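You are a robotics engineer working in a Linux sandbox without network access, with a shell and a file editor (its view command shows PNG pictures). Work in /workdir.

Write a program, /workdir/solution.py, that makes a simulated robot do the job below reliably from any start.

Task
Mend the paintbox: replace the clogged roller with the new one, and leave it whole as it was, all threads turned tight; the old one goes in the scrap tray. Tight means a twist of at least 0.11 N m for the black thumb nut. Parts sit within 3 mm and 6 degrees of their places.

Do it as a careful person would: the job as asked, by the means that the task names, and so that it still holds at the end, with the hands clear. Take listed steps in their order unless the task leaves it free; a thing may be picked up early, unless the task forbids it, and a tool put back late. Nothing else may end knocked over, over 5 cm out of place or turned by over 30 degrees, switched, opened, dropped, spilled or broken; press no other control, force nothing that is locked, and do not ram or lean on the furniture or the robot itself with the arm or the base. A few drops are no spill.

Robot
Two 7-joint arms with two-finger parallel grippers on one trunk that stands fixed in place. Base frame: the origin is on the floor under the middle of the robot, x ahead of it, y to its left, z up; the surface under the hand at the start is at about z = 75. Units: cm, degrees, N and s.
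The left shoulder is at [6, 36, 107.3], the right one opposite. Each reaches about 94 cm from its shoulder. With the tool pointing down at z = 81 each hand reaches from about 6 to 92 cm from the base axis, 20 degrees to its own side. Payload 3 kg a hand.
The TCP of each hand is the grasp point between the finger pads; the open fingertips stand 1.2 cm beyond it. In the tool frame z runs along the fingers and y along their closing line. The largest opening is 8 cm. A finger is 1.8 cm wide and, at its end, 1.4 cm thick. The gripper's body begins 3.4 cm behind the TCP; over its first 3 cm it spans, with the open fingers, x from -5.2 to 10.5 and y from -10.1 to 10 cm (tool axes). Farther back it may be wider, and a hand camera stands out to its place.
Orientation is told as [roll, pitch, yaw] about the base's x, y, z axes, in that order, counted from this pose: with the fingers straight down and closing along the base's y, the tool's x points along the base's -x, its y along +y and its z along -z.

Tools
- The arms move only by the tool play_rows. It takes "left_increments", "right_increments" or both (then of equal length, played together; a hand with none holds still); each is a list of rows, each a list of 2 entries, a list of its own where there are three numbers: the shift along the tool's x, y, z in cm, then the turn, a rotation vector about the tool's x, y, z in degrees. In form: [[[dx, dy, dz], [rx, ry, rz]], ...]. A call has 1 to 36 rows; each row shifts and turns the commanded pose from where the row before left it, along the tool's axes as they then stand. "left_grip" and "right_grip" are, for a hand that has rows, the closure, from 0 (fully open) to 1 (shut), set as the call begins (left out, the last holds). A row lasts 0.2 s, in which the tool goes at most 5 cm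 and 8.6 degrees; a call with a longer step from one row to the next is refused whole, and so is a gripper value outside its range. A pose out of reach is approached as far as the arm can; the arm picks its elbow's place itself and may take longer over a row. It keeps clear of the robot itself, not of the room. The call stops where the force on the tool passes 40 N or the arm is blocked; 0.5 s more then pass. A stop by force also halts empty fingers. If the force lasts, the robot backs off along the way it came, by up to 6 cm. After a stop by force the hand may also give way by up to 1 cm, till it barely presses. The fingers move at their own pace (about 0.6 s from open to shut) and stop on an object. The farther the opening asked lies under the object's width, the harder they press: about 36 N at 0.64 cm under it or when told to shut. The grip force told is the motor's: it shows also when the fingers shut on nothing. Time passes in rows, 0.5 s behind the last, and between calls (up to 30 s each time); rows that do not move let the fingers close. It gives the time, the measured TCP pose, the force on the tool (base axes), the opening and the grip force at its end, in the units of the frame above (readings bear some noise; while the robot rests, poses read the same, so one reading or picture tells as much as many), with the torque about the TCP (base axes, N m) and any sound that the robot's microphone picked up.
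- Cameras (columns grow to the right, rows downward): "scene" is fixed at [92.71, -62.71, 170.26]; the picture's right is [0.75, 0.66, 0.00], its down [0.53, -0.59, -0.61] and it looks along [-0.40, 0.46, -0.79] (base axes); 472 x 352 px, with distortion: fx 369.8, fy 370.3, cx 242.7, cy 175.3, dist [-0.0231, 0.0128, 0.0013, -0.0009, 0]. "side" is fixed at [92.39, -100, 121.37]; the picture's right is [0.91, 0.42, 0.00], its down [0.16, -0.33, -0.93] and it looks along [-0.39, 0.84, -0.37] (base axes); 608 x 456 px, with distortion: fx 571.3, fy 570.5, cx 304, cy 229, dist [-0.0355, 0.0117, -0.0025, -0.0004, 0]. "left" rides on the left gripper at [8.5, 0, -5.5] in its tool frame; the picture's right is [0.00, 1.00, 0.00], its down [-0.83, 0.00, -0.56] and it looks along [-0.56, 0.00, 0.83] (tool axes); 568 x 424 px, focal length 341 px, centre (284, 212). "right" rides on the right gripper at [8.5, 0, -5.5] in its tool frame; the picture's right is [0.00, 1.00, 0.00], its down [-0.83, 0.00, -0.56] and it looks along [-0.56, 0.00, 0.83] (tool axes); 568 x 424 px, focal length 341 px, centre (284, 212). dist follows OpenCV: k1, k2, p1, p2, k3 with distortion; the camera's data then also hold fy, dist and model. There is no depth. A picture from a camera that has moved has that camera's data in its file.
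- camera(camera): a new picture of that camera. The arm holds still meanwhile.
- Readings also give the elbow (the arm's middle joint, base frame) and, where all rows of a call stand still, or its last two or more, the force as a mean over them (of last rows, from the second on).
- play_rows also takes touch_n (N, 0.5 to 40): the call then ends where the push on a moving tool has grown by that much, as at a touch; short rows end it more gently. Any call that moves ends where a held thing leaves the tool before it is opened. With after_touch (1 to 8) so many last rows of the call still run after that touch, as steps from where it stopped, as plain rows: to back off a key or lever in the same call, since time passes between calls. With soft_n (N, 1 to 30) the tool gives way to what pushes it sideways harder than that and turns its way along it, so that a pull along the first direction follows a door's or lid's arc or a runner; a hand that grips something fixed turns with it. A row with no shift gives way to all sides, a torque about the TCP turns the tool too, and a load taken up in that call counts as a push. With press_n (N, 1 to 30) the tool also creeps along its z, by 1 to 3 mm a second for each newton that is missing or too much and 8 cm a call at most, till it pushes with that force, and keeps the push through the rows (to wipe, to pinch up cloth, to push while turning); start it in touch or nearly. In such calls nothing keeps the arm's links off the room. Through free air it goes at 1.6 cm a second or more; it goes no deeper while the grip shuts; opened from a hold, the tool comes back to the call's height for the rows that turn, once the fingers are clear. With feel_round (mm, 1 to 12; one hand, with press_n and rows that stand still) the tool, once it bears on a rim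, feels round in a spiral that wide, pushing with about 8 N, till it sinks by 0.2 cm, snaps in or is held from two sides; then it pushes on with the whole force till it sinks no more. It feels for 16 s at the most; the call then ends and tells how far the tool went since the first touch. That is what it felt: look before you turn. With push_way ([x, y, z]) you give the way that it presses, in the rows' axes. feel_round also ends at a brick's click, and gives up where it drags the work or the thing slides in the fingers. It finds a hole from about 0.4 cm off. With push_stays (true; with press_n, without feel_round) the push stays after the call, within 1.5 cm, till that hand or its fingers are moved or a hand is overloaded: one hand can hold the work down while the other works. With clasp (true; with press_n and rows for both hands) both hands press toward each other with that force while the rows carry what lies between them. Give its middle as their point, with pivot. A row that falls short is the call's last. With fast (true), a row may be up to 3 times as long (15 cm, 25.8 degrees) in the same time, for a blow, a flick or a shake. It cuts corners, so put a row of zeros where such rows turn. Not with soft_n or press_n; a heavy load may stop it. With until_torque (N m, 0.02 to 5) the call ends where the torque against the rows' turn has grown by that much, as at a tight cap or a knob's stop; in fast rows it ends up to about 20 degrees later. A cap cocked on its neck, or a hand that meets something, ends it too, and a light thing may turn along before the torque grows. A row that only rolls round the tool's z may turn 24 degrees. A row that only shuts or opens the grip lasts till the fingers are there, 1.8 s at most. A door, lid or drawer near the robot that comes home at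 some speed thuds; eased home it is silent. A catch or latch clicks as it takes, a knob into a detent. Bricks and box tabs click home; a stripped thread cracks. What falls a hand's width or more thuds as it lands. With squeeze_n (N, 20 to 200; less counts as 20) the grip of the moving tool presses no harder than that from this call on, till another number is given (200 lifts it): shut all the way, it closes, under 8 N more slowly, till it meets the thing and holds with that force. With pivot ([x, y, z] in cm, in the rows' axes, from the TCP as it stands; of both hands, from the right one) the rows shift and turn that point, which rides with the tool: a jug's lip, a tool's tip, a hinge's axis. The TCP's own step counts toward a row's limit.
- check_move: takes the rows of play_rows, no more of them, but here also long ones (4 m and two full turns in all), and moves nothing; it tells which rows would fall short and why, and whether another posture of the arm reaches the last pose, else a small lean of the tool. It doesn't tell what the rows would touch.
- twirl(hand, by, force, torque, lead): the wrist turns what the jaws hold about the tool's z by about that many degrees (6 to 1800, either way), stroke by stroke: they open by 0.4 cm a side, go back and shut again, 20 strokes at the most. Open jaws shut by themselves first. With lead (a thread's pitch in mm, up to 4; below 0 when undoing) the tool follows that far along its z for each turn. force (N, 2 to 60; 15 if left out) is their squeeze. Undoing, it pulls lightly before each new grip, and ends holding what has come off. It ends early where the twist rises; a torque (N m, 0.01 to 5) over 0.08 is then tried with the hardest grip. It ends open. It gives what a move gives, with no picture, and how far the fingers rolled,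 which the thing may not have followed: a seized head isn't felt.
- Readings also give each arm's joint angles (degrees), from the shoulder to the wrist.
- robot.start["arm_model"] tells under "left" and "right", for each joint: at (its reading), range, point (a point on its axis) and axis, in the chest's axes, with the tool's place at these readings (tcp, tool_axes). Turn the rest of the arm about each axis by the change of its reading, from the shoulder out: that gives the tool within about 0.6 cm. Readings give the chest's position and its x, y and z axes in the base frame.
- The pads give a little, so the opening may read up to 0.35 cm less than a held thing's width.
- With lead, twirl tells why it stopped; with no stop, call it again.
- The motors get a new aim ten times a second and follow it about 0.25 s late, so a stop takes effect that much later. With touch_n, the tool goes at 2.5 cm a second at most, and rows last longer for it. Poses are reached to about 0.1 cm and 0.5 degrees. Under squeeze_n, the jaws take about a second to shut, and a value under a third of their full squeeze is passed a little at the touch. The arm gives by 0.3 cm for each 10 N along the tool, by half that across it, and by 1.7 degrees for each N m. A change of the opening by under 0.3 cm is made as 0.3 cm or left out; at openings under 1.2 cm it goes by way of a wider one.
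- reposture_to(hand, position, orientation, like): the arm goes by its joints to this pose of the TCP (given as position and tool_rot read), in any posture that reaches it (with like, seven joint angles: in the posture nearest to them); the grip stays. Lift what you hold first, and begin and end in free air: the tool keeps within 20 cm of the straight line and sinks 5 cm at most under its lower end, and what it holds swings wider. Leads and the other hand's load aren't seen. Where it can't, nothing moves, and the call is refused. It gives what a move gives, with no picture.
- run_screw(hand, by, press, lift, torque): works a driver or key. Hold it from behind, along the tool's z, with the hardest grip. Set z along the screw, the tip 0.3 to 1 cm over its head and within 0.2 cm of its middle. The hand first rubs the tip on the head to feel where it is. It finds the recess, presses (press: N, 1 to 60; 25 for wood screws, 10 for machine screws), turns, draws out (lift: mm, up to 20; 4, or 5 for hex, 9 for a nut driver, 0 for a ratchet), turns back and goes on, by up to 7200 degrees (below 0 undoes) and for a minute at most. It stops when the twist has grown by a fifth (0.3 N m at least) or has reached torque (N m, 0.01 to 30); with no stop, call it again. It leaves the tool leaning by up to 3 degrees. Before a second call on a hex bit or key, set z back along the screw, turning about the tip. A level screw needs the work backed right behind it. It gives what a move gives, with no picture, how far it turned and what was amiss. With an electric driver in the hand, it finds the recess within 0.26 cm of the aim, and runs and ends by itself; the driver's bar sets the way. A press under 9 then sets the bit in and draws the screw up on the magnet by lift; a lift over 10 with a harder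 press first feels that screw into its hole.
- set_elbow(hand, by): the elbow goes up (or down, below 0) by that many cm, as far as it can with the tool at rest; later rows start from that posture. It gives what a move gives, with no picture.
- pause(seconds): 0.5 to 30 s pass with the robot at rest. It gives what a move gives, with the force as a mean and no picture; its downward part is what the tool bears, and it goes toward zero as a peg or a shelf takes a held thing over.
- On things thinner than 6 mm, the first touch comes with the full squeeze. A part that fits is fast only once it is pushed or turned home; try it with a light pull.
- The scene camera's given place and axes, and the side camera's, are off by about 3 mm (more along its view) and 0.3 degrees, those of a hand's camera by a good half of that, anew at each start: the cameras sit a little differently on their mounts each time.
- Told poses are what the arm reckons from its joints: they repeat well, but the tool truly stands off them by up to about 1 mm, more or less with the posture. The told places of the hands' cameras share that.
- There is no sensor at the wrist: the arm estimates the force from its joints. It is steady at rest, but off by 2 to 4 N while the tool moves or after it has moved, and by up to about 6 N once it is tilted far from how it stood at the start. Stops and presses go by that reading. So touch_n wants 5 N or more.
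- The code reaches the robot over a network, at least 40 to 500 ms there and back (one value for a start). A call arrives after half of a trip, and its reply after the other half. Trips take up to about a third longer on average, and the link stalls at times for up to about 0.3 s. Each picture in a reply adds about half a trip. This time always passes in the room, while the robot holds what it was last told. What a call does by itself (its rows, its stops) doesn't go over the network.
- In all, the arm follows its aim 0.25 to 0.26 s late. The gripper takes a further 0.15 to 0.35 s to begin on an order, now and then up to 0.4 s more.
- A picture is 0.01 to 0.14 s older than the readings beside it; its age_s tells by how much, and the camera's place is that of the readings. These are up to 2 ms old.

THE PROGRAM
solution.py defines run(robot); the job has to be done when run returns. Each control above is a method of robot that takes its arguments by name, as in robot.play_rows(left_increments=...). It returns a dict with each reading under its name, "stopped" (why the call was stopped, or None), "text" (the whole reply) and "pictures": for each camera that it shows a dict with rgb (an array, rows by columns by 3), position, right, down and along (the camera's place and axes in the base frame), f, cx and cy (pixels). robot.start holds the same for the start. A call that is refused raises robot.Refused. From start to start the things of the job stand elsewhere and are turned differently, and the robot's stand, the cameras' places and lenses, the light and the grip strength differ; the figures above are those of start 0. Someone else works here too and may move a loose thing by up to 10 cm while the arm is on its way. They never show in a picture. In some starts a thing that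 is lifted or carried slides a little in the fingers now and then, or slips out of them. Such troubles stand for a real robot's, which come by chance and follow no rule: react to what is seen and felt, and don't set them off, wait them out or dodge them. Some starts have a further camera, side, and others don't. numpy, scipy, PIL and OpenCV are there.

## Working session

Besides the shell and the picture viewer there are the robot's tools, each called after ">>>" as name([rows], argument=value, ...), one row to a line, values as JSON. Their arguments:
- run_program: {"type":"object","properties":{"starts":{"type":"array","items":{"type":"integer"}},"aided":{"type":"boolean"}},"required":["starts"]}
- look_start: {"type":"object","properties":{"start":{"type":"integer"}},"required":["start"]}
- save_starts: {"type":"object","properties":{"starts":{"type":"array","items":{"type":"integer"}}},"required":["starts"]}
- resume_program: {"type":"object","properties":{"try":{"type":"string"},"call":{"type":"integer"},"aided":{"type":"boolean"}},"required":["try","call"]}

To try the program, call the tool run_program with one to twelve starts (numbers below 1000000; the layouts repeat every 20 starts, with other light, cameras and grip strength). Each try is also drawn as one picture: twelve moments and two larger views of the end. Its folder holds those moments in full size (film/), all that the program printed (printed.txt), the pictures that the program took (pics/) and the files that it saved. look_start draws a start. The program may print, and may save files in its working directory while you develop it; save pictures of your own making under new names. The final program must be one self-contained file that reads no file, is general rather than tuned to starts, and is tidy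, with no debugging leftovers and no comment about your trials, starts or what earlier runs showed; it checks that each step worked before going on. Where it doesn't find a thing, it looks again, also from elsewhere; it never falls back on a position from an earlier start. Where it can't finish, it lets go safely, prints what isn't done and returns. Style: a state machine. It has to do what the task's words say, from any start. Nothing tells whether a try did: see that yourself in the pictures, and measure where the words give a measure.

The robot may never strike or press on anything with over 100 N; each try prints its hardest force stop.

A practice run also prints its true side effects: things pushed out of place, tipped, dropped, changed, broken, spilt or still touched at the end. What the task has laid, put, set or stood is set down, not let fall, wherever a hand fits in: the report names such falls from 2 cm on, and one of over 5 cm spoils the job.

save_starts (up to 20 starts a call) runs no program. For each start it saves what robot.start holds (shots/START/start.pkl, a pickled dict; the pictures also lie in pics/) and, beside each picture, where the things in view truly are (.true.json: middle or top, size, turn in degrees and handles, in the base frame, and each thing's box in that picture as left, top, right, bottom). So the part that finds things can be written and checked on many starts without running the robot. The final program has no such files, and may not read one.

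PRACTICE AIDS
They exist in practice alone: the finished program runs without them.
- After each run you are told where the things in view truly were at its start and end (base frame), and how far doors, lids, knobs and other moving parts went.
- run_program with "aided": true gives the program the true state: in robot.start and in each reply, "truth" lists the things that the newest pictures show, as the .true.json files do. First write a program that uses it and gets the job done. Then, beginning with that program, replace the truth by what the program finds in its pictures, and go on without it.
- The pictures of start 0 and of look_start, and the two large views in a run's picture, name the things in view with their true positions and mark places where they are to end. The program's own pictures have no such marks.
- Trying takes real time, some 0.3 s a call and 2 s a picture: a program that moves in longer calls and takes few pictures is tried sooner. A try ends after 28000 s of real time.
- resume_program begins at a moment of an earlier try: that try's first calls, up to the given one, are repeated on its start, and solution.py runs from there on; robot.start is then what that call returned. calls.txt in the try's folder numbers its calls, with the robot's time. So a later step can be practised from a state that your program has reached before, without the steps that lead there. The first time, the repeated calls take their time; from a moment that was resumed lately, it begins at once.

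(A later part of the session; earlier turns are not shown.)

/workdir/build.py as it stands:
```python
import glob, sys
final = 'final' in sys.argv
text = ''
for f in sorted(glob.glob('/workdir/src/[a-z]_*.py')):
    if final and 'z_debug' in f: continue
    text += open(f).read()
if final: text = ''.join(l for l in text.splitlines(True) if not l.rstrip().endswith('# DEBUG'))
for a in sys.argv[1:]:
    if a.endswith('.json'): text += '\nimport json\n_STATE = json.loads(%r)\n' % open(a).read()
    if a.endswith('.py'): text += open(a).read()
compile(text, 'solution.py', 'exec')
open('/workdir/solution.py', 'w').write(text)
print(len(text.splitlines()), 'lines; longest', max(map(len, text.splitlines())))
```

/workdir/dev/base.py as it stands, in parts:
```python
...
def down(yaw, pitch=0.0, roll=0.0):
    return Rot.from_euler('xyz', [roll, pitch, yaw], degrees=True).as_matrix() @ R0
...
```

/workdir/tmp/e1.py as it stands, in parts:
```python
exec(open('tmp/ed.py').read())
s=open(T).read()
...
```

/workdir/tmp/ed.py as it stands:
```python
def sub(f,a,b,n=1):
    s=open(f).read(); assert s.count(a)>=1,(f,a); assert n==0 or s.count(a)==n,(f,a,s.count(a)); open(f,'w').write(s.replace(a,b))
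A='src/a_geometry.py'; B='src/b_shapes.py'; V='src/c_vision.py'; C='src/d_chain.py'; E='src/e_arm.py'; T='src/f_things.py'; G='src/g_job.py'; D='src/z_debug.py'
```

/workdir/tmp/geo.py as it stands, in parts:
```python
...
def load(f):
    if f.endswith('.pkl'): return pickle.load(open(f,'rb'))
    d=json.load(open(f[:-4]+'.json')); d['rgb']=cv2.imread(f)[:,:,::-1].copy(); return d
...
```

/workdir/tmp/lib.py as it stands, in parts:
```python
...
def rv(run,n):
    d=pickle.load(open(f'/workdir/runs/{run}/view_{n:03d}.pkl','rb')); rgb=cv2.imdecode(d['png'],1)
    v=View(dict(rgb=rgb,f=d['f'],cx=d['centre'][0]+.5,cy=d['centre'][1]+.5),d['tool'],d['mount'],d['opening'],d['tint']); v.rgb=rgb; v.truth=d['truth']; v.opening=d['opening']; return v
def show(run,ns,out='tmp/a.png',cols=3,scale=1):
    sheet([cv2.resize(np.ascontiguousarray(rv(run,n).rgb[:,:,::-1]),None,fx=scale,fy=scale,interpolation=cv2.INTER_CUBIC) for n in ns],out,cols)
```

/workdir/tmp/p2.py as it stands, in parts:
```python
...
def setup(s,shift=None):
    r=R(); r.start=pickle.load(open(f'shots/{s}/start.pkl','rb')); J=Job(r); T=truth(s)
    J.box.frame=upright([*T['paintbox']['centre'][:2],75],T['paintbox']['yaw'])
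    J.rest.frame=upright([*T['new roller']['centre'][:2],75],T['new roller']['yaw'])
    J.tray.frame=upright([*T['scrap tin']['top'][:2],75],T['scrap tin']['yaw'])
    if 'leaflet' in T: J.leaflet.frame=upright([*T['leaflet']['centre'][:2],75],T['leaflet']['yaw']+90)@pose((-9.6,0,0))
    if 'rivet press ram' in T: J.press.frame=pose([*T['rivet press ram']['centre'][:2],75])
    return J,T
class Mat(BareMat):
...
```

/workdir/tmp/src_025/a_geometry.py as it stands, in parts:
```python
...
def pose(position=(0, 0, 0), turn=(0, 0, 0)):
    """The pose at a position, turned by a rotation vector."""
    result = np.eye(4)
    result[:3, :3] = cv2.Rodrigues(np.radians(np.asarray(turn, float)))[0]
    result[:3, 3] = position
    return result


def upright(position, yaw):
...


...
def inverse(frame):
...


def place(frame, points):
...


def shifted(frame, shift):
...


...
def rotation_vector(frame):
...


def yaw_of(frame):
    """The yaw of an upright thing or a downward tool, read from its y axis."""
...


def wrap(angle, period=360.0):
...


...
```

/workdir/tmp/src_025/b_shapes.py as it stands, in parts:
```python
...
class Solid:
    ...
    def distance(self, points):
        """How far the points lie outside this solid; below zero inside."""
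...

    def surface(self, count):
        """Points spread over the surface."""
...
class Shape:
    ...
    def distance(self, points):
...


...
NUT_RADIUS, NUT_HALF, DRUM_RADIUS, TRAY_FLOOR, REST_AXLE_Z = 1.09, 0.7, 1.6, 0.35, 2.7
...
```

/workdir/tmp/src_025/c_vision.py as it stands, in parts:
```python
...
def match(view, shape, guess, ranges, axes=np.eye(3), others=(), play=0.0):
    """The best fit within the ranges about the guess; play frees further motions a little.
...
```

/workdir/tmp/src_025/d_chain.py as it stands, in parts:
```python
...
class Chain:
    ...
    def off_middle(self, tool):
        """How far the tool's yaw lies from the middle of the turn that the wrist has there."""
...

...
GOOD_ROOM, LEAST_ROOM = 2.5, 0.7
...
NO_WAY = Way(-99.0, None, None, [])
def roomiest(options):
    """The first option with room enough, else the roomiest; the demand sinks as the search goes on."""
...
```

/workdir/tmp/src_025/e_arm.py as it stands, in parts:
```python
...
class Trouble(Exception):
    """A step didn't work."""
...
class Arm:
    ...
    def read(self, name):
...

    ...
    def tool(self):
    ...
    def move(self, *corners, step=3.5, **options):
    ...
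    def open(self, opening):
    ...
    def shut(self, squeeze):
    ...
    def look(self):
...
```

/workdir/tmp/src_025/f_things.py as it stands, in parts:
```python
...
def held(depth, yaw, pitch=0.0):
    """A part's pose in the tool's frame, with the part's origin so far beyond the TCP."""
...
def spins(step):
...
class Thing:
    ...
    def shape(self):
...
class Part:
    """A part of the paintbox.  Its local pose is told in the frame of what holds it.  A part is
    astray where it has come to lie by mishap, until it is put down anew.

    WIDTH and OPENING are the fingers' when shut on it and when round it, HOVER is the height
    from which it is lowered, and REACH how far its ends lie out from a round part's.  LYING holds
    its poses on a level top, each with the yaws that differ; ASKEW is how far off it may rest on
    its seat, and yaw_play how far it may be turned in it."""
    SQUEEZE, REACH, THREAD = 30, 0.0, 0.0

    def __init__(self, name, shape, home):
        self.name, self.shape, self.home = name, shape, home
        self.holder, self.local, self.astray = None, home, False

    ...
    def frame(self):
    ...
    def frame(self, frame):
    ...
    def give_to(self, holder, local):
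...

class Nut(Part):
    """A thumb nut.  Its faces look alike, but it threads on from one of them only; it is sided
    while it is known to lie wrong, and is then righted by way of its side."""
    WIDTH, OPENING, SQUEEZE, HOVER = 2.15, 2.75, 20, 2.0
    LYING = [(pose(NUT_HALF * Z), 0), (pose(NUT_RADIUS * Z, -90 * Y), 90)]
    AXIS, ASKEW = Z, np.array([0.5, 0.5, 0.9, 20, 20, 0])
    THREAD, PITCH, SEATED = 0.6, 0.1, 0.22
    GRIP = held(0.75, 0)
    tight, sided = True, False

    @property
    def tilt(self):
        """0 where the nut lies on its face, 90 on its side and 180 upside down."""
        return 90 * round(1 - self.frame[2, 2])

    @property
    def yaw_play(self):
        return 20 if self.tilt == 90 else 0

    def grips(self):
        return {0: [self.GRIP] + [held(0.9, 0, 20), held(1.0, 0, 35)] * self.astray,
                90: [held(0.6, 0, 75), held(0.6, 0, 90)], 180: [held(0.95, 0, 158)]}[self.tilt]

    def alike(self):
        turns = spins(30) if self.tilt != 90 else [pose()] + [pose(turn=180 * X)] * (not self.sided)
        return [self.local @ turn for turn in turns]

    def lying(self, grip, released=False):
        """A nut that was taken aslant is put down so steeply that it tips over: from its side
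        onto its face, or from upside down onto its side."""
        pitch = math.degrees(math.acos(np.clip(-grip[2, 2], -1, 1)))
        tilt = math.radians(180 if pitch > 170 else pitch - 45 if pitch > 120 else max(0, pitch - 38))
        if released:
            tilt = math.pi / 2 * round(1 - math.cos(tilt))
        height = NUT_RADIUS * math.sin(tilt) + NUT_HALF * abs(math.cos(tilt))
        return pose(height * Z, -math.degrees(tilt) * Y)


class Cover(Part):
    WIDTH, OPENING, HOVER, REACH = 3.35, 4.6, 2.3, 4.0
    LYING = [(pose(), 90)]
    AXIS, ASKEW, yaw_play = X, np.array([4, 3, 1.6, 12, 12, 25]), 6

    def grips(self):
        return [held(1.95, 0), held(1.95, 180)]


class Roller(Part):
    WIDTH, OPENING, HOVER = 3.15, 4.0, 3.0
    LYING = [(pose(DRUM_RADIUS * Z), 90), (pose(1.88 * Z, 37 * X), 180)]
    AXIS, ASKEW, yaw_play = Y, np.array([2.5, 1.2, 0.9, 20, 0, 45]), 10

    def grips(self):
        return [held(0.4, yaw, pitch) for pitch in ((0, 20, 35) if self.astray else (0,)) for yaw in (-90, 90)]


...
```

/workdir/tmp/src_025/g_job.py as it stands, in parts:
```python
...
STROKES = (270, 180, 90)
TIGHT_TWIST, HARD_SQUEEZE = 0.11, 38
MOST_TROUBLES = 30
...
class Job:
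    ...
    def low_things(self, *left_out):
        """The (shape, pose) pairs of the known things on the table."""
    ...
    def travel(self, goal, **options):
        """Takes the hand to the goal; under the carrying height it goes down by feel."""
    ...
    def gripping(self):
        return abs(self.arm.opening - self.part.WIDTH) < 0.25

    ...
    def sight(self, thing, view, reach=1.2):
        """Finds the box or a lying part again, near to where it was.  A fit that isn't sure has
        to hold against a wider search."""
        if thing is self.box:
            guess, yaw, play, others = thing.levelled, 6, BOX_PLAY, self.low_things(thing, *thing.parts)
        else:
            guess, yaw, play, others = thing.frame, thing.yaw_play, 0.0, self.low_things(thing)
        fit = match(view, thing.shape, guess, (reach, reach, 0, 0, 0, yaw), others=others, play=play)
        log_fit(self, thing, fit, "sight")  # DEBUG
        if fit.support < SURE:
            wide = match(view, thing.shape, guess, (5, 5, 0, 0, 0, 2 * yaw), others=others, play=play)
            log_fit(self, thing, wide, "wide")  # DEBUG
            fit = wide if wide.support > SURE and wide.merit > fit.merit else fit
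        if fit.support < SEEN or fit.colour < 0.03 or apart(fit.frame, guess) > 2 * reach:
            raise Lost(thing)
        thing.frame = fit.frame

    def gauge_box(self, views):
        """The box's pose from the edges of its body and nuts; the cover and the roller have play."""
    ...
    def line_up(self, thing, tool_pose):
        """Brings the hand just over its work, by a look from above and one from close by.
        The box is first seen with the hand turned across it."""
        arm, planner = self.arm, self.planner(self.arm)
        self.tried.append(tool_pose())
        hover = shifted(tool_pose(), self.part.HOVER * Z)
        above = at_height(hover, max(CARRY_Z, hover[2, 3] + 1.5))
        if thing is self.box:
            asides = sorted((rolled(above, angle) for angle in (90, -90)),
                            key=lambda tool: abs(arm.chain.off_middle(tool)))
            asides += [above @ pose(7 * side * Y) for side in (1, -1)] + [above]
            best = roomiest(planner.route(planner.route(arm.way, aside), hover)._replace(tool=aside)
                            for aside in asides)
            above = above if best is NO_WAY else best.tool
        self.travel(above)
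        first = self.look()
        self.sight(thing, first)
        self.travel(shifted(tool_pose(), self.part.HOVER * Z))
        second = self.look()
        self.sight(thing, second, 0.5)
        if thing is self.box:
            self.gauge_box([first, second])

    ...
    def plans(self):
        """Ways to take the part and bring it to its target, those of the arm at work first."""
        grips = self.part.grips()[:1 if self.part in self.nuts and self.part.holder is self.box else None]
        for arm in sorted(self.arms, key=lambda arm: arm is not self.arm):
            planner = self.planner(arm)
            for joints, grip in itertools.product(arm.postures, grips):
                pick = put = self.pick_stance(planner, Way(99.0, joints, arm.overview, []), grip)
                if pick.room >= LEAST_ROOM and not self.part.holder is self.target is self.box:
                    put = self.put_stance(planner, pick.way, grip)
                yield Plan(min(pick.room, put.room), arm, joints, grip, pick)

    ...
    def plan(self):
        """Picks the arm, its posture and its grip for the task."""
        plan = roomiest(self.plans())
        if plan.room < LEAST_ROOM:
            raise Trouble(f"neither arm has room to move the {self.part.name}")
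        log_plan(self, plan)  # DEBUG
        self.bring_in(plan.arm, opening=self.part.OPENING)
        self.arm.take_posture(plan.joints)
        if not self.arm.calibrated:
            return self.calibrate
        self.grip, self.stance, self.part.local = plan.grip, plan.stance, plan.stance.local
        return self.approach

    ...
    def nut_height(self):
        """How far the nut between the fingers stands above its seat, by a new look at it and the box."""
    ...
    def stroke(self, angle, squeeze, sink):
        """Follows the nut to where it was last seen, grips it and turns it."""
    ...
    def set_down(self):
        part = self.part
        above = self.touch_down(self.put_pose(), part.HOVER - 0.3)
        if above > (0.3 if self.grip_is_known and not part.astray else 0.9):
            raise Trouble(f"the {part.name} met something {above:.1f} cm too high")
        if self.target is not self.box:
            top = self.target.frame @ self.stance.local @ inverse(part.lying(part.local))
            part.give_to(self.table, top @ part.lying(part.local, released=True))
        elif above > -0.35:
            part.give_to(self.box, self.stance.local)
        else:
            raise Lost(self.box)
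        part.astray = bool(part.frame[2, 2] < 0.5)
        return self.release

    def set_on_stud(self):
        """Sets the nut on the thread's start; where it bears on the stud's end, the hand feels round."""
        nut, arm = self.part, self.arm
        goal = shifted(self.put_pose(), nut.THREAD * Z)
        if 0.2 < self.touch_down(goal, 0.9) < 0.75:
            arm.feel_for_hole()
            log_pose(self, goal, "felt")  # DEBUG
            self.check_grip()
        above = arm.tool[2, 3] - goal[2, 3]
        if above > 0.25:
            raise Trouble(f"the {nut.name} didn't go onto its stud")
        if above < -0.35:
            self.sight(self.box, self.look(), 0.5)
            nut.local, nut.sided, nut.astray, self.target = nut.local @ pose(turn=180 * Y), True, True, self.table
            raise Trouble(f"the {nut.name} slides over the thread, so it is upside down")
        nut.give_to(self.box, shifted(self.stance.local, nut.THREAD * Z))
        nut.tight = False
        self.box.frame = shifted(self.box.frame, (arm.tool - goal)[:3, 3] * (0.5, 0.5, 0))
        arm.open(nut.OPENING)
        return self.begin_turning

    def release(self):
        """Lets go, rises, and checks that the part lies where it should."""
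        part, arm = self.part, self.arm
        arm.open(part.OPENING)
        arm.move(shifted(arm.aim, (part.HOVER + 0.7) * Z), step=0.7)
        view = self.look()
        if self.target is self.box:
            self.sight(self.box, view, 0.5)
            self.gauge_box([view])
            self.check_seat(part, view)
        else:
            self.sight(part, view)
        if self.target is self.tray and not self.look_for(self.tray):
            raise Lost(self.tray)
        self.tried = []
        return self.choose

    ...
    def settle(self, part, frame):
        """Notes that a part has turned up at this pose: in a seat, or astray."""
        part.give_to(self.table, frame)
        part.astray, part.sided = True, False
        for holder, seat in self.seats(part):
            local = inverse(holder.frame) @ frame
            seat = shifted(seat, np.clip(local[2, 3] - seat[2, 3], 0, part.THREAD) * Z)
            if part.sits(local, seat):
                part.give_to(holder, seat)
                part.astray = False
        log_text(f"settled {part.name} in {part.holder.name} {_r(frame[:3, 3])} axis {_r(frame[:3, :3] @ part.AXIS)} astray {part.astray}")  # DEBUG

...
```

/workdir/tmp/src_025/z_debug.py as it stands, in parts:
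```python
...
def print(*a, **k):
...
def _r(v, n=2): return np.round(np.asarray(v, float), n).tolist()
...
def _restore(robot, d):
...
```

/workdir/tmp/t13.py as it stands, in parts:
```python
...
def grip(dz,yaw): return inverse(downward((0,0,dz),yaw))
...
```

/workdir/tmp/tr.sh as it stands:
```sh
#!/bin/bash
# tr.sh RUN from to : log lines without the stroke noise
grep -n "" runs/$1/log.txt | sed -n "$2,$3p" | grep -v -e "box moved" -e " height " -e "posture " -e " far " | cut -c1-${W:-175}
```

```bash
cd /workdir && W=140 tmp/tr.sh 026_start101 1 400 | grep -e "^[0-9]*:[0-9]" -e "##" -e settled -e "in hand cover" -e "down err" | awk '/neither/{n++} n<1' | tail -62; for s in 100 108; do grep -e "##" -e settled runs/026_start$s/log.txt | head -6 | cut -c1-140; done
```

```text
1:0 SURVEY  left
11:36 CHOOSE  left
12:50 PLAN second nut left
15:56 CALIBRATE second nut left
21:78 PLAN second nut left
23:83 APPROACH second nut left
28:103 BEGIN_TURNING second nut left
30:105 UNSCREW second nut left
67:242 LIFT second nut left
69:246 CARRY second nut left
71:255 SET_DOWN second nut left
74:## Trouble in state set_down: stopped in row 7 (left hand): the held thing left the tool; the commanded pose is now the measured one
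75:259 RECOVER second nut left
76:265 SEARCH second nut left
88:    settled second nut in table [49.95, 17.51, 75.66] axis [0.01, -0.04, 1.0] astray True
89:290 CHOOSE second nut left
90:305 PLAN second nut left
93:311 APPROACH second nut left
97:326 GRASP second nut left
98:327 LIFT second nut left
100:332 CARRY second nut left
102:340 SET_DOWN second nut left
104:    down err [0.02, -0.02, 0.06] [-0.3, 0.1, 0.1] F [0.4, 1.2, -0.3] open 2.15 J [35.0, 31.0, -5.0, 129.0, 9.0, 21.0, -67.0]
105:346 RELEASE second nut left
107:350 CHOOSE second nut left
108:356 PLAN first nut left
111:360 APPROACH first nut left
116:375 BEGIN_TURNING first nut left
118:377 UNSCREW first nut left
155:512 LIFT first nut left
157:516 CARRY first nut left
159:## Trouble in state carry: stopped in row 13 (left hand): the held thing left the tool; the commanded pose is now the measured one
160:521 RECOVER first nut left
161:525 SEARCH first nut left
173:    settled first nut in table [45.93, 14.15, 75.63] axis [0.01, -0.05, 1.0] astray True
174:555 CHOOSE first nut left
175:573 PLAN first nut left
178:578 APPROACH first nut left
182:594 GRASP first nut left
183:596 LIFT first nut left
185:600 CARRY first nut left
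187:609 SET_DOWN first nut left
189:    down err [0.08, -0.03, -0.02] [-0.2, -0.1, 0.3] F [0.4, -0.9, -3.4] open 2.13 J [45.0, 30.0, -19.0, 134.0, 29.0, 20.0, -44.0]
190:616 RELEASE first nut left
192:620 CHOOSE first nut left
193:626 PLAN cover left
196:629 APPROACH cover left
201:645 GRASP cover left
202:647 LIFT cover left
203:    v63 in hand cover [35.43, 9.05, 82.52] yaw 72.2 s0.89 c0.88 v0.65 m0.83 grip [0.006, -0.007, 1.925] [0.1, -0.4, -0.0] 
204:651 CARRY cover left
206:## Trouble in state carry: stopped in row 4 (left hand): the held thing left the tool; the commanded pose is now the measured one
207:654 RECOVER cover left
208:658 SEARCH cover left
220:    settled cover in table [44.41, 5.21, 74.94] axis [0.02, 1.0, -0.0] astray True
221:681 CHOOSE cover left
222:694 PLAN cover left
## Trouble in state lift: stopped in row 5 (left hand): the held thing left the tool; the commanded pose is now the measured one
    settled first nut in paintbox [45.07, -1.25, 80.8] axis [0.0, -0.04, 1.0] astray False
## The paintbox is mended.
## Trouble in state carry: stopped in row 10 (left hand): the held thing left the tool; the commanded pose is now the measured one
    settled second nut in table [51.03, -5.87, 75.7] axis [-0.0, -0.03, 1.0] astray True
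## Trouble in state set_on_stud: the second nut slides over the thread, so it is upside down
## Trouble in state lift: stopped in row 3 (left hand): the held thing left the tool; the commanded pose is now the measured one
    settled second nut in table [45.04, -7.32, 75.7] axis [-0.01, -0.04, 1.0] astray True
## Trouble in state tighten: the second nut doesn't get tight
```

```bash
cd /workdir && cat > tmp/g1.py <<'EOF'
exec(open('tmp/lib.py').read())
import re
def _p(*a): pass
class R: pass
out={}
for run in sorted(glob.glob('runs/026_start*'))+sorted(glob.glob('runs/018_start*')):
    L=open(run+'/log.txt').read().split('\n'); name=os.path.basename(run)
    for i,l in enumerate(L):
        m=re.match(r'(\d+) CARRY',l)
        if not m: continue
        blk=L[i+1:i+7]; g=[x for x in blk if ' gauge ' in x]
        if not g or 'in hand' not in blk[0]: continue
        n=int(re.match(r'\s*v(\d+)',g[0]).group(1)); t=int(m.group(1))
        f=[p for p in (f'{run}/state_{t-k:04d}_carry.json' for k in (0,1)) if os.path.exists(p)][0]
        d=json.load(open(f)); r=R(); r.start=d['start']; J=_restore(r,d)
        prior=J.box.frame.copy()
        vs=[rv(name,n-1),rv(name,n)]
        for v in vs: v.load=[(J.part.shape,v.tool@J.part.local)]
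        J.hand.frame=vs[1].tool
        J.sight(J.box,vs[0]); J.sight(J.box,vs[1],0.5); J.gauge_box(vs); two=J.box.frame
        J.box.frame=prior; J.sight(J.box,vs[1],0.5); J.gauge_box(vs[1:]); one=J.box.frame
        def err(F):
            e=[(inverse(two)@F@pose((s*5.2,0,5)))[:3,3]-(s*5.2,0,5) for s in (-1,1)] if J.part is J.cover else [(inverse(two)@F@J.part.home)[:3,3]-J.part.home[:3,3]]
            return max(e,key=lambda x:np.linalg.norm(x[:2]))
        out.setdefault(type(J.part).__name__,[]).append(np.r_[err(one),err(prior)])
for k,v in out.items():
    v=np.array(v); print(k,len(v),'one-view rms',np.sqrt((v[:,:3]**2).mean(0)).round(3),'max',np.abs(v[:,:3]).max(0).round(3),'| prior rms',np.sqrt((v[:,3:]**2).mean(0)).round(3),'max',np.abs(v[:,3:]).max(0).round(3))
EOF
timeout 550 python3 tmp/g1.py; grep -h -A3 -e "SET_DOWN cover" -e "SET_DOWN new" runs/026_start*/log.txt | grep -e "down err" -e SET_DOWN | cut -c1-75 | paste - - | awk '{$1="";print}' | cut -c1-120 | head -32
```

```text
Roller 12 one-view rms [0.02  0.02  0.016] max [0.03  0.032 0.026] | prior rms [0.024 0.014 0.023] max [0.052 0.034 0.055]
Cover 12 one-view rms [0.012 0.057 0.048] max [0.02  0.111 0.076] | prior rms [0.045 0.046 0.045] max [0.113 0.084 0.097]
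Nut 25 one-view rms [0.074 0.026 0.06 ] max [0.253 0.066 0.138] | prior rms [0.046 0.035 0.089] max [0.119 0.093 0.234]
 SET_DOWN cover left down err [-0.03, -0.01, -0.0] [-0.0, -0.3, -0.4] F [1.2, 1.0, 1.5] open
 SET_DOWN new roller left down err [-0.04, -0.04, 0.01] [0.1, -0.3, 0.2] F [2.3, -0.1, -1.5] open
 SET_DOWN cover left down err [0.07, -0.05, 0.03] [0.6, -0.3, -0.1] F [0.0, -0.3, 1.0] open
 SET_DOWN cover left down err [0.02, -0.02, 0.0] [0.2, -0.1, -0.1] F [2.0, -1.8, -0.5] open
 SET_DOWN new roller right down err [0.03, -0.0, 0.05] [0.1, -0.1, -0.1] F [-0.3, -1.1, 0.7] open
 SET_DOWN cover right down err [0.03, 0.01, 0.03] [0.2, 0.1, 0.2] F [0.3, 0.4, 0.7] open 3.38
 SET_DOWN cover left down err [0.05, -0.03, 0.04] [-0.0, 0.1, -0.2] F [0.1, -1.5, 0.5] open
 SET_DOWN new roller left down err [0.06, -0.07, -0.02] [-0.3, 0.1, -0.3] F [0.3, 1.4, -0.2] open
 SET_DOWN cover left down err [0.04, -0.01, 0.04] [0.0, 0.1, -0.2] F [-0.1, -0.5, 0.0] open
 SET_DOWN cover left down err [-0.01, -0.04, -0.01] [0.0, -0.0, -0.0] F [0.4, 1.8, 1.1] open
 SET_DOWN new roller right down err [0.05, 0.01, 0.03] [0.1, -0.2, -0.1] F [-0.8, -0.8, 1.6] open
 SET_DOWN cover left down err [-0.01, -0.15, 0.05] [0.0, -0.1, -0.2] F [2.0, 0.1, 1.0] open
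 SET_DOWN cover left down err [0.01, 0.0, 0.03] [-0.0, 0.0, -0.1] F [1.3, 0.8, 3.0] open 3.3
 SET_DOWN new roller left down err [0.1, 0.0, 0.01] [-0.3, 0.1, 0.2] F [1.4, 2.6, 0.0] open 3.13
 SET_DOWN cover left down err [-0.03, -0.02, 0.05] [0.3, -0.1, 0.3] F [2.0, 1.8, 0.9] open 3
 SET_DOWN cover left down err [0.03, 0.01, 0.05] [0.0, -0.3, 0.1] F [0.1, 0.4, 1.9] open 3.3
 SET_DOWN new roller right down err [0.08, 0.04, 0.02] [-0.1, 0.1, 0.1] F [-2.7, -0.5, 1.1] open 3
 SET_DOWN cover right down err [0.05, 0.02, 0.05] [0.2, -0.1, -0.1] F [-0.7, 0.0, 1.5] open 3
 SET_DOWN cover left down err [0.0, -0.02, 0.0] [0.2, -0.1, 0.1] F [-1.9, 0.1, 0.9] open 3.3
 SET_DOWN new roller left down err [0.11, -0.06, 0.02] [0.0, -0.3, -0.0] F [-0.5, -0.1, -0.2] ope
 SET_DOWN cover left down err [0.02, -0.04, 0.06] [0.2, -0.1, -0.1] F [0.4, -0.6, 0.2] open
 SET_DOWN cover left down err [-0.02, -0.0, 0.01] [0.0, -0.3, 0.1] F [0.0, 0.5, 0.7] open 3.
 SET_DOWN new roller right down err [-0.02, -0.0, 0.04] [-0.1, -0.1, 0.1] F [0.7, -0.2, 1.2] open
 SET_DOWN cover right down err [0.03, -0.07, 0.04] [0.0, 0.2, 0.4] F [-0.3, -0.6, 0.6] open 3
 SET_DOWN cover left down err [0.02, -0.02, -0.01] [0.2, -0.0, 0.2] F [1.1, -0.9, 1.1] open
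 SET_DOWN new roller right down err [0.06, 0.06, 0.03] [-0.0, -0.3, -0.1] F [0.2, -0.4, -0.2] open
 SET_DOWN cover right down err [-0.03, 0.04, 0.04] [0.2, -0.2, -0.0] F [1.0, -0.2, 1.0] open
```

```bash
cd /workdir && cat > tmp/e2.py <<'EOF'
exec(open('tmp/ed.py').read())
sub(T,'''    WIDTH and OPENING are the fingers' when shut on it and when round it, HOVER is the height''',
'''    WIDTHS and OPENING are the fingers' when shut on it and when round it, HOVER is the height''')
sub(T,'WIDTH, OPENING, SQUEEZE, HOVER = 2.15,','WIDTHS, OPENING, SQUEEZE, HOVER = [2.15],')
sub(T,'''    WIDTH, OPENING, HOVER, REACH = 3.35, 4.6, 2.3, 4.0
    LYING = [(pose(), 90)]
    AXIS, ASKEW, yaw_play = X, np.array([4, 3, 1.6, 12, 12, 25]), 6

    def grips(self):
        return [held(1.95, 0), held(1.95, 180)]
''','''    WIDTHS, OPENING, HOVER, REACH = [3.35], 4.6, 2.3, 4.0
    LYING = [(pose(), 90), (pose(2.3 * Z, 20 * Y), 180)]
    AXIS, ASKEW, yaw_play = X, np.array([4, 3, 1.6, 12, 12, 90]), 6

    def grips(self):
        """By its fences; higher up on them where the hand may have to clear the box."""
        return [held(depth, yaw) for depth in (1.95, 2.6)[:1 + self.astray] for yaw in (0, 180)]
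''')
sub(T,'WIDTH, OPENING, HOVER = 3.15,','WIDTHS, OPENING, HOVER = [3.15, 2.0],')
sub(T,'''        return [held(0.4, yaw, pitch) for pitch in ((0, 20, 35) if self.astray else (0,)) for yaw in (-90, 90)]
''','''        """Across its drum; one that is astray also aslant, or by the drum's faces."""
        across = [held(0.4, yaw, pitch) for pitch in (0, 20, 35) for yaw in (-90, 90)]
        return across + [held(1.85, yaw) for yaw in (0, 180)] if self.astray else across[:2]
''')
sub(G,'return abs(self.arm.opening - self.part.WIDTH) < 0.25','return any(abs(self.arm.opening - width) < 0.25 for width in self.part.WIDTHS)')
sub(G,'''        The box is first seen with the hand turned across it."""''','''        The box is first seen with the hand turned across it, unless the roller could fall in so."""''')
sub(G,'''        if thing is self.box:
            asides = sorted(''','''        if thing is self.box and self.part is not self.new:
            asides = sorted(''')
sub(G,'TIGHT_TWIST, HARD_SQUEEZE = 0.11, 38','TIGHT_TWIST, HARD_SQUEEZE = 0.11, 42')
s=open(G).read()
a=s.index('        if above < -0.35:\n            self.sight(self.box, self.look(), 0.5)'); b=s.index('    def release(self):')
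s=s[:a]+'''        if above < -0.35:
            self.sight(self.box, self.look(), 0.5)
        nut.give_to(self.box, shifted(self.stance.local, nut.THREAD / 2 * Z))
        nut.tight = False
        self.box.frame = shifted(self.box.frame, (arm.tool - goal)[:3, 3] * (0.5, 0.5, 0))
        arm.open(nut.OPENING)
        return self.begin_turning if self.nut_height() > nut.THREAD / 2 else self.take_back

    def take_back(self):
        """Takes back a nut that has slid down over the thread: it is upside down."""
        nut = self.part
        self.stroke(0, nut.SQUEEZE, 0)
        nut.sided = nut.astray = True
        self.grip, self.target = Nut.GRIP @ pose(turn=180 * Y), self.table
        return self.lift

'''+s[b:]
open(G,'w').write(s)
EOF
python3 tmp/e2.py && python3 build.py && cat > tmp/p3.py <<'EOF'
import sys; ARG=sys.argv[1:]; sys.argv=['a','b']
exec(open('tmp/p2.py').read())
kind=ARG[0]; rng=np.random.default_rng(int(ARG[1])); res=[]
for k in range(int(ARG[2])):
    J,T=setup(int(rng.integers(20)))
    part={'nut':J.nuts[0],'cover':J.cover,'roller':J.old}[kind]
    gone={'nut':[],'cover':J.nuts,'roller':J.nuts+[J.cover]}[kind]
    for p in gone: J.box.parts.remove(p); p.holder=None
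    J.part=part; part.give_to(J.table,np.eye(4))
    pts=np.vstack([s.surface(200) for s in part.shape.solids]+[part.shape.edges[:,:3]])
    while True:
        ly,_=part.LYING[0 if kind!='nut' else int(rng.random()<0.3)]
        f=J.box.frame@upright((*rng.uniform(-15,15,2),0),rng.uniform(0,360))@ly
        gap=min(sh.distance(place(inverse(F),place(f,pts))).min() for sh,F in J.low_things(part))
        if 0<gap<3: break
    part.frame=f; part.astray=True; J.target=J.tray if kind=='roller' else J.table; J.mat=Mat(J)
    t=time.time(); p=roomiest(J.plans()); l=inverse(J.box.frame)@f
    gi=[i for i,g in enumerate(part.grips()) if p is not NO_WAY and np.allclose(g,p.grip)]
    print(kind,'gap %.1f at'%gap,_r(l[:2,3],1),'yaw %4.0f'%wrap(yaw_of(l),180),'side' if f[2,2]<.5 else '','room %.1f'%p.room,gi,'%.0fs'%(time.time()-t),'' if p.room>=LEAST_ROOM else 'FAIL',flush=True)
EOF
nproc; for k in nut cover roller; do (timeout 560 python3 tmp/p3.py $k 1 30 > tmp/p3_$k.txt 2>&1 &) ; done; sleep 400; for k in nut cover roller; do wc -l tmp/p3_$k.txt; grep -e FAIL -e Error tmp/p3_$k.txt; done
```

```text
1864 lines; longest 241
2
30 tmp/p3_nut.txt
nut gap 2.1 at [-11.0, 0.2] yaw  -77 side room 0.1 [0] 2s FAIL
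nut gap 0.8 at [-9.4, 5.2] yaw   25 side room -99.0 [] 2s FAIL
nut gap 1.4 at [6.5, -6.7] yaw   48 side room -99.0 [] 0s FAIL
nut gap 0.6 at [9.4, -1.0] yaw  -82 side room -99.0 [] 1s FAIL
30 tmp/p3_cover.txt
30 tmp/p3_roller.txt
roller gap 2.0 at [-10.7, 6.5] yaw  -81  room 0.1 [1] 9s FAIL
```

```bash
cd /workdir && cat > tmp/e3.py <<'EOF'
exec(open('tmp/ed.py').read())
s=open(T).read()
a=s.index('class Nut(Part):'); b=s.index('class Cover(Part):')
s=s[:a]+'''class Nut(Part):
    """A thumb nut.  Its faces look alike, but it threads on from one of them only.  Where it
    is upside down, it is righted by way of its side."""
    WIDTHS, OPENING, SQUEEZE, HOVER = [2.15, 1.35], 2.75, 20, 2.0
    LYING = [(pose(NUT_HALF * Z), 0), (pose(NUT_RADIUS * Z, -90 * Y), 90)]
    AXIS, ASKEW = Z, np.array([0.5, 0.5, 0.9, 20, 20, 0])
    THREAD, PITCH, SEATED = 0.6, 0.1, 0.22
    GRIP = held(0.75, 0)
    tight = True

    @property
    def tilt(self):
        """0 where the nut lies on its face, 90 on its side and 180 upside down."""
        return 90 * round(1 - self.frame[2, 2])

    @property
    def yaw_play(self):
        return 20 if self.tilt == 90 else 0

    def grips(self):
        """By its rim; one that has fallen on its side also by its faces."""
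        by_faces = [held(depth, 90) @ pose(turn=-90 * Y) for depth in (0.6, 1.3)]
        return {0: [self.GRIP] + [held(0.9, 0, 20), held(1.0, 0, 35)] * self.astray,
                90: [held(0.6, 0, 75), held(0.6, 0, 90)] + by_faces * (not self.righting),
                180: [held(0.95, 0, 158)]}[self.tilt]

    def alike(self):
        turns = spins(30) if self.tilt != 90 else [pose()] + [pose(turn=180 * X)] * (not self.righting)
        return [self.local @ turn for turn in turns]

    def lying(self, grip, released=False):
        """A nut that was taken aslant by its rim is put down so steeply that it tips over: from
        its side onto its face, or from upside down onto its side."""
        pitch = math.degrees(math.acos(np.clip(-grip[2, 2], -1, 1)))
        aslant = pitch < 170 and abs(grip[1, 2]) < 0.5
        tilt = math.radians(max(0, pitch - aslant * (45 if pitch > 120 else 38)))
        if released:
            tilt = math.pi / 2 * round(1 - math.cos(tilt))
        height = NUT_RADIUS * math.sin(tilt) + NUT_HALF * abs(math.cos(tilt))
        return pose(height * Z, -math.degrees(tilt) * Y)


'''+s[b:]
open(T,'w').write(s)
sub(T,'''    astray where it has come to lie by mishap, until it is put down anew.
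''','''    astray where it has come to lie by mishap, until it is put down upright; it is righting while
    that takes more than one move.
''')
sub(T,'self.holder, self.local, self.astray = None, home, False','self.holder, self.local, self.astray, self.righting = None, home, False, False')
sub(G,'part.astray = bool(part.frame[2, 2] < 0.5)','part.astray = part.righting = bool(part.frame[2, 2] < 0.5)')
sub(G,'part.astray, part.sided = True, False','part.astray, part.righting = True, False')
sub(G,'''        nut = self.part
        self.stroke(0, nut.SQUEEZE, 0)
        nut.sided = nut.astray = True
        self.grip, self.target = Nut.GRIP @ pose(turn=180 * Y), self.table
''','''        self.stroke(0, Nut.SQUEEZE, 0)
        self.grip, self.target, self.part.astray = Nut.GRIP @ pose(turn=180 * Y), self.table, True
''')
EOF
python3 tmp/e3.py && sed -i 's/int(rng.random()<0.3)/int(rng.random()<0.8)/' tmp/p3.py && timeout 500 python3 tmp/p3.py nut 1 50 > tmp/p3_nut.txt 2>&1; wc -l tmp/p3_nut.txt; grep -e FAIL -e Error tmp/p3_nut.txt; grep -o "\[[0-9]\] " tmp/p3_nut.txt | sort | uniq -c
cat > tmp/drop2.py <<'EOF'

def scenario(robot, name, drops, force=None):
    job = _restore(robot, _STATE); job.survey = job.choose
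    part = {p.name: p for p in (job.old, job.new, job.cover, *job.nuts)}[name]
    job.tasks = lambda: [(part, job.table)] if drops or part.astray or part.holder is job.box else []
    plain, grips = job.carry, part.grips
    if force: part.grips = lambda: force(part, grips())
    def carry():
        if not drops or part.astray or job.was_astray: return plain()
        x, y, z, yaw = drops.pop(0); arm = job.arm
        goals = [job.box.frame @ upright((x, y, z), yaw + t) @ inverse(part.local) for t in (0, 180)]
        job.travel(min(goals, key=lambda g: abs(arm.chain.off_middle(g))))
        print("DROP", x, y, z, yaw)
        arm.open(part.OPENING + 0.6); arm.move(shifted(arm.aim, 1.5 * Z)); arm.shut(20)
        raise Trouble("the held thing left the tool")
    job.was_astray = False
    job.carry = carry
    settle = job.settle
    def settled(p, frame):
        settle(p, frame); print("SETTLED", _r((inverse(job.box.frame) @ frame)[:3, 3]), _r(rotation_vector(inverse(job.box.frame) @ frame), 0), p.astray)
    job.settle = settled
    job.run()
EOF
grep -e CHOOSE runs/026_start102/log.txt | head -6; ls runs/026_start102/*choose* | head -6
```

```text
50 tmp/p3_nut.txt
nut gap 0.4 at [0.6, -5.7] yaw  -38 side room 0.5 [3] 2s FAIL
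nut gap 0.6 at [9.4, -1.0] yaw  -82 side room 0.6 [3] 2s FAIL
nut gap 0.4 at [-2.6, 5.6] yaw  -61 side room 0.5 [0] 2s FAIL
     12 [0] 
     11 [1] 
     13 [2] 
     14 [3] 
32 CHOOSE  left
214 CHOOSE second nut left
376 CHOOSE first nut left
420 CHOOSE cover left
516 CHOOSE clogged roller right
569 CHOOSE new roller right
runs/026_start102/state_0032_choose.json
runs/026_start102/state_0214_choose.json
runs/026_start102/state_0376_choose.json
runs/026_start102/state_0420_choose.json
runs/026_start102/state_0516_choose.json
runs/026_start102/state_0568_choose.json
```

```bash
cd /workdir && cat > tmp/e4.py <<'EOF'
exec(open('tmp/ed.py').read())
sub(G,'if pick.room >= LEAST_ROOM and not','if pick.room >= LEAST_ROOM / 2 and not')
sub(G,'if plan.room < LEAST_ROOM:','if plan.room < LEAST_ROOM / 2:')
EOF
python3 tmp/e4.py; cat > tmp/sc.py <<'EOF'

def run(robot):
    scenario(robot, "cover", [(8, 0, 7.55, 0), (0, 0, 7.55, 90), (0, 7.5, 7.55, 10), (-5, 2, 7.55, 40), (-10, 1, 7.55, 20), (0, 1.5, 7.55, 5), (0, 4.5, 7.55, 0)])
EOF
python3 build.py runs/026_start102/state_0376_choose.json tmp/drop2.py tmp/sc.py; awk '$2>373 && $2<378' runs/026_start102/calls.txt
```

```text
1895 lines; longest 10261
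215 374.0 s play_rows
216 375.4 s play_rows
217 376.3 s play_rows
218 376.4 s camera
```

>>> resume_program(try="026_start102", call=218, aided=true)

```text
start 102: the program ran to its end; ended at 1637 s after 423 calls; force stops 1, the hardest at 42 N; side effects: none; picture: runs/028_start102/film.png
truly, at the start (base frame, cm): paintbox middle [47.2, 4.0, 77.8], turned 101.0 degrees; new roller middle [52.8, -11.7, 77.7], turned 90.0 degrees; roller cover middle [47.2, 4.0, 80.0], turned 101.0 degrees; black thumb nut middle [48.2, -1.1, 80.2], turned 101.0 degrees; black thumb nut middle [46.2, 9.1, 80.2], turned 101.0 degrees; clogged roller middle [47.2, 4.0, 78.4], turned 101.0 degrees; scrap tin top [35.2, 23.3, 75.4], turned -102.0 degrees; rivet press ram middle [69.0, 35.0, 89.5], slid to -0.0 (shut 0.0, open 2.6); rivet press lever middle [72.8, 38.4, 103.9], turned to -0.0 degrees (shut 0.0, open 55.0); brown whisker middle [58.8, 25.4, 75.6], turned -62.0 degrees; brown nose middle [60.1, 23.1, 75.5], turned 96.0 degrees; brown whisker middle [59.4, 20.5, 75.6], turned 74.0 degrees; crooked brown whisker middle [60.9, 25.9, 75.6], turned 144.0 degrees; brown cat holder middle [59.4, 23.0, 75.3], turned 96.0 degrees; brown whisker middle [61.3, 20.7, 75.6], turned -62.0 degrees; scrap tray middle [35.2, 23.3, 76.4], turned -102.0 degrees
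truly, at the end (base frame, cm): paintbox middle [47.2, 4.0, 77.8], turned 101.0 degrees; new roller middle [52.8, -11.7, 77.7], turned 90.0 degrees; roller cover middle [44.4, 14.5, 79.0], turned 97.0 degrees; black thumb nut middle [35.2, -2.4, 75.7], turned 65.0 degrees; black thumb nut middle [47.7, 20.1, 75.7], turned 159.0 degrees; clogged roller middle [47.2, 4.0, 78.4], turned 101.0 degrees; scrap tin top [35.2, 23.3, 75.4], turned -102.0 degrees; leaflet middle [41.1, -40.9, 88.3], turned -86.0 degrees; rivet press lever middle [72.8, 38.4, 103.9], turned to -0.0 degrees (shut 0.0, open 55.0); roller rest middle [52.8, -11.7, 76.4], turned 90.0 degrees; rivet press ram middle [69.0, 35.0, 89.5], slid to -0.0 (shut 0.0, open 2.6)
truly, parts that move: rivet press ram slides from 0 (shut) to 26 (open) mm: -0 at the start, -0 to -0 on the way, -0 at the end; rivet press lever turns from 0 (shut) to 55 (open) degrees: -0 at the start, -0 to -0 on the way, -0 at the end; hot stamp lever turns from 0 (shut) to 55 (open) degrees: -0 at the start, -0 to -0 on the way, -0 at the end; hot stamp ram slides from 0 (shut) to 26 (open) mm: -0 at the start, -0 to -0 on the way, 0 at the end; hot stamp switch turns from -12 (shut) to 12 (open) degrees: -12 at the start, -12 to -12 on the way, -12 at the end
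DROP 8 0 7.55 0
Trouble in state carry: the held thing left the tool
Trouble in state search: stopped in row 24 (left hand): the force on the tool passed its limit at 42 N (the readings are from after the stop); the commanded pose is now the measured one
SETTLED [-1.48, 1.17, -0.46] [-1.0, 4.0, -2.0] True
Trouble in state plan: neither arm has room to move the cover
Trouble in state plan: neither arm has room to move the cover
Trouble in state plan: neither arm has room to move the cover
Trouble in state plan: neither arm has room to move the cover
Trouble in state plan: neither arm has room to move the cover
Trouble in state plan: neither arm has room to move the cover
Trouble in state plan: neither arm has room to move the cover
Trouble in state plan: neither arm has room to move the cover
Trouble in state plan: neither arm has room to move the cover
Trouble in state plan: neither arm has room to move the cover
Trouble in state plan: neither arm has room to move the cover
Trouble in state plan: neither arm has room to move the cover
Trouble in state plan: neither arm has room to move the cover
Trouble in state plan: neither arm has room to move the cover
Trouble in state plan: neither arm has room to move the cover
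Trouble in state plan: neither arm has room to move the cover
Trouble in state plan: neither arm has room to move the cover
Trouble in state plan: neither arm has room to move the cover
Trouble in state plan: neither arm has room to move the cover
Trouble in state plan: neither arm has room to move the cover
Trouble in state plan: neither arm has room to move the cover
Trouble in state plan: neither arm has room to move the cover
Trouble in state plan: neither arm has room to move the cover
Trouble in state plan: neither arm has room to move the cover
Trouble in state plan: neither arm has room to move the cover
Trouble in state plan: neither arm has room to move the cover
Trouble in state plan: neither arm has room to move the cover
Trouble in state plan: neither arm has room to move the cover
Trouble in state plan: neither arm has room to move the cover
Not finished. Still to be done: the cover
```

```bash
cd /workdir; grep -n "" runs/028_start102/log.txt | sed -n 14,50p | cut -c1-200; cat > tmp/x.py <<'EOF'
exec(open('tmp/lib.py').read())
show('028_start102',[5,6,7,8],cols=2)
EOF
python3 tmp/x.py
```

```text
14:## Trouble in state carry: the held thing left the tool
15:412 RECOVER cover left
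16:415 SEARCH cover left
17:    v5 far cover [44.59, 14.01, 77.3] yaw 101.1 s0.74 c0.89 v1.00 m0.70 axis [-0.18, 0.92, -0.34] T[44.4, 14.5, 79.0] 97.0/28
18:    v5 far cover [45.45, 14.0, 75.0] yaw 108.1 s0.62 c0.91 v1.00 m0.59 axis [-0.31, 0.95, -0.0] T[44.4, 14.5, 79.0] 97.0/28
19:    v5 far cover [46.7, 4.09, 78.8] yaw 101.3 s0.54 c0.54 v1.00 m0.40 axis [-0.19, 0.98, 0.03] T[44.4, 14.5, 79.0] 97.0/28
20:    v5 far cover [39.55, 22.75, 75.0] yaw 71.5 s0.31 c0.93 v1.00 m0.30 axis [0.32, 0.95, -0.0] T[44.4, 14.5, 79.0] 97.0/28
21:    v5 far cover [37.78, 21.92, 77.3] yaw 73.4 s0.29 c0.99 v0.95 m0.29 axis [0.27, 0.9, -0.34] T[44.4, 14.5, 79.0] 97.0/28
22:    v8 close [0.4, 0.36, 0.41] cover [44.52, 13.83, 77.54] yaw 100.1 s0.40 c0.94 v0.98 m0.39 axis [-0.16, 0.91, -0.38] T[44.4, 14.5, 79.0] 97.0/28
23:    v8 close [0.41, 0.15, 0.19] cover [46.52, 14.29, 75.11] yaw 121.8 s0.41 c0.76 v1.00 m0.36 axis [-0.53, 0.85, 0.02] T[44.4, 14.5, 79.0] 97.0/28
24:    v8 close [0.4, 0.64, 0.49] cover [44.23, 13.71, 77.5] yaw 96.1 s0.40 c0.91 v1.00 m0.39 axis [-0.09, 0.93, -0.37] T[44.4, 14.5, 79.0] 97.0/28
25:    v8 close [0.29, 0.42, 0.26] cover [43.97, 13.43, 75.16] yaw 93.8 s0.29 c0.80 v1.00 m0.26 axis [-0.07, 1.0, 0.01] T[44.4, 14.5, 79.0] 97.0/28
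26:    v8 close [0.41, 0.66, 0.61] cover [44.27, 13.78, 77.65] yaw 96.7 s0.41 c0.91 v0.99 m0.39 axis [-0.1, 0.91, -0.4] T[44.4, 14.5, 79.0] 97.0/28
27:    v8 close [0.27, 0.44, 0.56] cover [44.34, 13.47, 75.25] yaw 96.9 s0.27 c0.88 v1.00 m0.25 axis [-0.12, 0.99, 0.01] T[44.4, 14.5, 79.0] 97.0/28
28:    v11 close [0.47, 0.16, 0.12] cover [44.9, 3.6, 77.12] yaw -73.0 s0.47 c0.49 v1.00 m0.33 axis [0.28, -0.88, -0.39] T[44.4, 14.5, 79.0] 97.0/28
29:    v11 close [0.66, 0.03, 0.73] cover [45.34, 4.65, 74.92] yaw 100.7 s0.66 c0.34 v1.00 m0.38 axis [-0.19, 0.98, -0.06] T[44.4, 14.5, 79.0] 97.0/28
30:    v11 close [0.53, 0.52, 0.58] cover [46.92, 4.01, 78.47] yaw 100.3 s0.53 c0.15 v1.00 m0.20 axis [-0.18, 0.98, -0.02] T[44.4, 14.5, 79.0] 97.0/28
31:    v11 close [0.23, 0.6, 0.2] cover [48.81, 2.5, 77.16] yaw -81.3 s0.23 c0.08 v0.99 m0.06 axis [0.14, -0.91, -0.39] T[44.4, 14.5, 79.0] 97.0/28
32:    v11 close [0.48, 0.12, 0.3] cover [45.74, 4.22, 75.12] yaw 89.5 s0.48 c0.22 v1.00 m0.23 axis [0.0, 0.99, 0.13] T[44.4, 14.5, 79.0] 97.0/28
33:    v11 close [0.47, 0.47, 0.62] cover [46.95, 3.83, 78.51] yaw 100.7 s0.47 c0.19 v1.00 m0.21 axis [-0.19, 0.98, 0.01] T[44.4, 14.5, 79.0] 97.0/28
34:    v12 far cover [44.22, 13.69, 77.3] yaw 96.3 s0.75 c0.99 v1.00 m0.74 axis [-0.1, 0.93, -0.34] T[44.4, 14.5, 79.0] 97.0/28
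35:    v12 far cover [44.24, 13.44, 75.0] yaw 96.3 s0.73 c0.97 v1.00 m0.72 axis [-0.11, 0.99, -0.0] T[44.4, 14.5, 79.0] 97.0/28
36:    v12 far cover [46.87, 6.61, 77.58] yaw 100.5 s0.68 c0.64 v1.00 m0.54 axis [-0.18, 0.97, 0.18] T[44.4, 14.5, 79.0] 97.0/28
37:    v12 far cover [46.97, 5.11, 75.0] yaw 89.0 s0.45 c0.50 v1.00 m0.32 axis [0.02, 1.0, 0.0] T[44.4, 14.5, 79.0] 97.0/28
38:    v12 far cover [35.12, 20.63, 77.3] yaw 168.9 s0.37 c0.95 v0.85 m0.36 axis [-0.92, 0.18, -0.34] T[44.4, 14.5, 79.0] 97.0/28
39:    v15 close [0.33, 0.15, 0.22] cover [38.66, 22.93, 77.12] yaw 76.7 s0.33 c1.00 v1.00 m0.33 axis [0.19, 0.92, -0.34] T[44.4, 14.5, 79.0] 97.0/28
40:    v15 close [0.13, 0.18, 0.23] cover [38.26, 23.15, 74.78] yaw 75.1 s0.13 c1.00 v1.00 m0.13 axis [0.26, 0.96, -0.06] T[44.4, 14.5, 79.0] 97.0/28
41:    v15 close [0.0, 0.75, 0.0] cover [45.43, 4.7, 76.65] yaw 96.9 s0.00 c0.00 v0.00 m0.00 axis [-0.12, 0.98, 0.16] T[44.4, 14.5, 79.0] 97.0/28
42:    v15 close [0.13, 0.19, 0.1] cover [34.91, 21.67, 75.13] yaw 168.9 s0.13 c1.00 v1.00 m0.13 axis [-0.98, 0.2, -0.05] T[44.4, 14.5, 79.0] 97.0/28
43:    v15 close [0.18, 0.11, 0.27] cover [34.48, 21.75, 74.96] yaw 167.2 s0.18 c0.91 v1.00 m0.17 axis [-0.98, 0.21, 0.05] T[44.4, 14.5, 79.0] 97.0/28
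44:    v15 close [0.17, 0.11, 0.33] cover [34.45, 19.84, 77.34] yaw 163.4 s0.17 c0.90 v1.00 m0.16 axis [-0.91, 0.27, -0.33] T[44.4, 14.5, 79.0] 97.0/28
45:    v17 close [0.36, 0.29] cover [38.84, -12.01, 74.85] yaw 179.6 s0.36 c0.99 v0.92 m0.36 axis [-1.0, 0.01, 0.01] T[44.4, 14.5, 79.0] 97.0/28
46:    v17 close [0.29, 0.32] cover [40.22, -10.52, 77.37] yaw -170.2 s0.29 c0.97 v0.97 m0.28 axis [-0.94, -0.16, -0.3] T[44.4, 14.5, 79.0] 97.0/28
47:    v17 close [0.31, 0.3] cover [42.58, -12.24, 74.8] yaw 178.7 s0.31 c1.00 v1.00 m0.31 axis [-1.0, 0.03, 0.05] T[44.4, 14.5, 79.0] 97.0/28
48:    v17 close [0.26, 0.32] cover [42.73, -11.3, 76.75] yaw -6.2 s0.26 c0.99 v0.94 m0.26 axis [0.94, -0.17, -0.31] T[44.4, 14.5, 79.0] 97.0/28
49:    v18 far cover [35.24, 19.68, 77.3] yaw 165.0 s0.40 c1.00 v1.00 m0.40 axis [-0.91, 0.24, -0.34] T[44.4, 14.5, 79.0] 97.0/28
50:    v18 far cover [38.68, 23.13, 77.3] yaw 81.5 s0.39 c1.00 v1.00 m0.39 axis [0.14, 0.93, -0.34] T[44.4, 14.5, 79.0] 97.0/28
```

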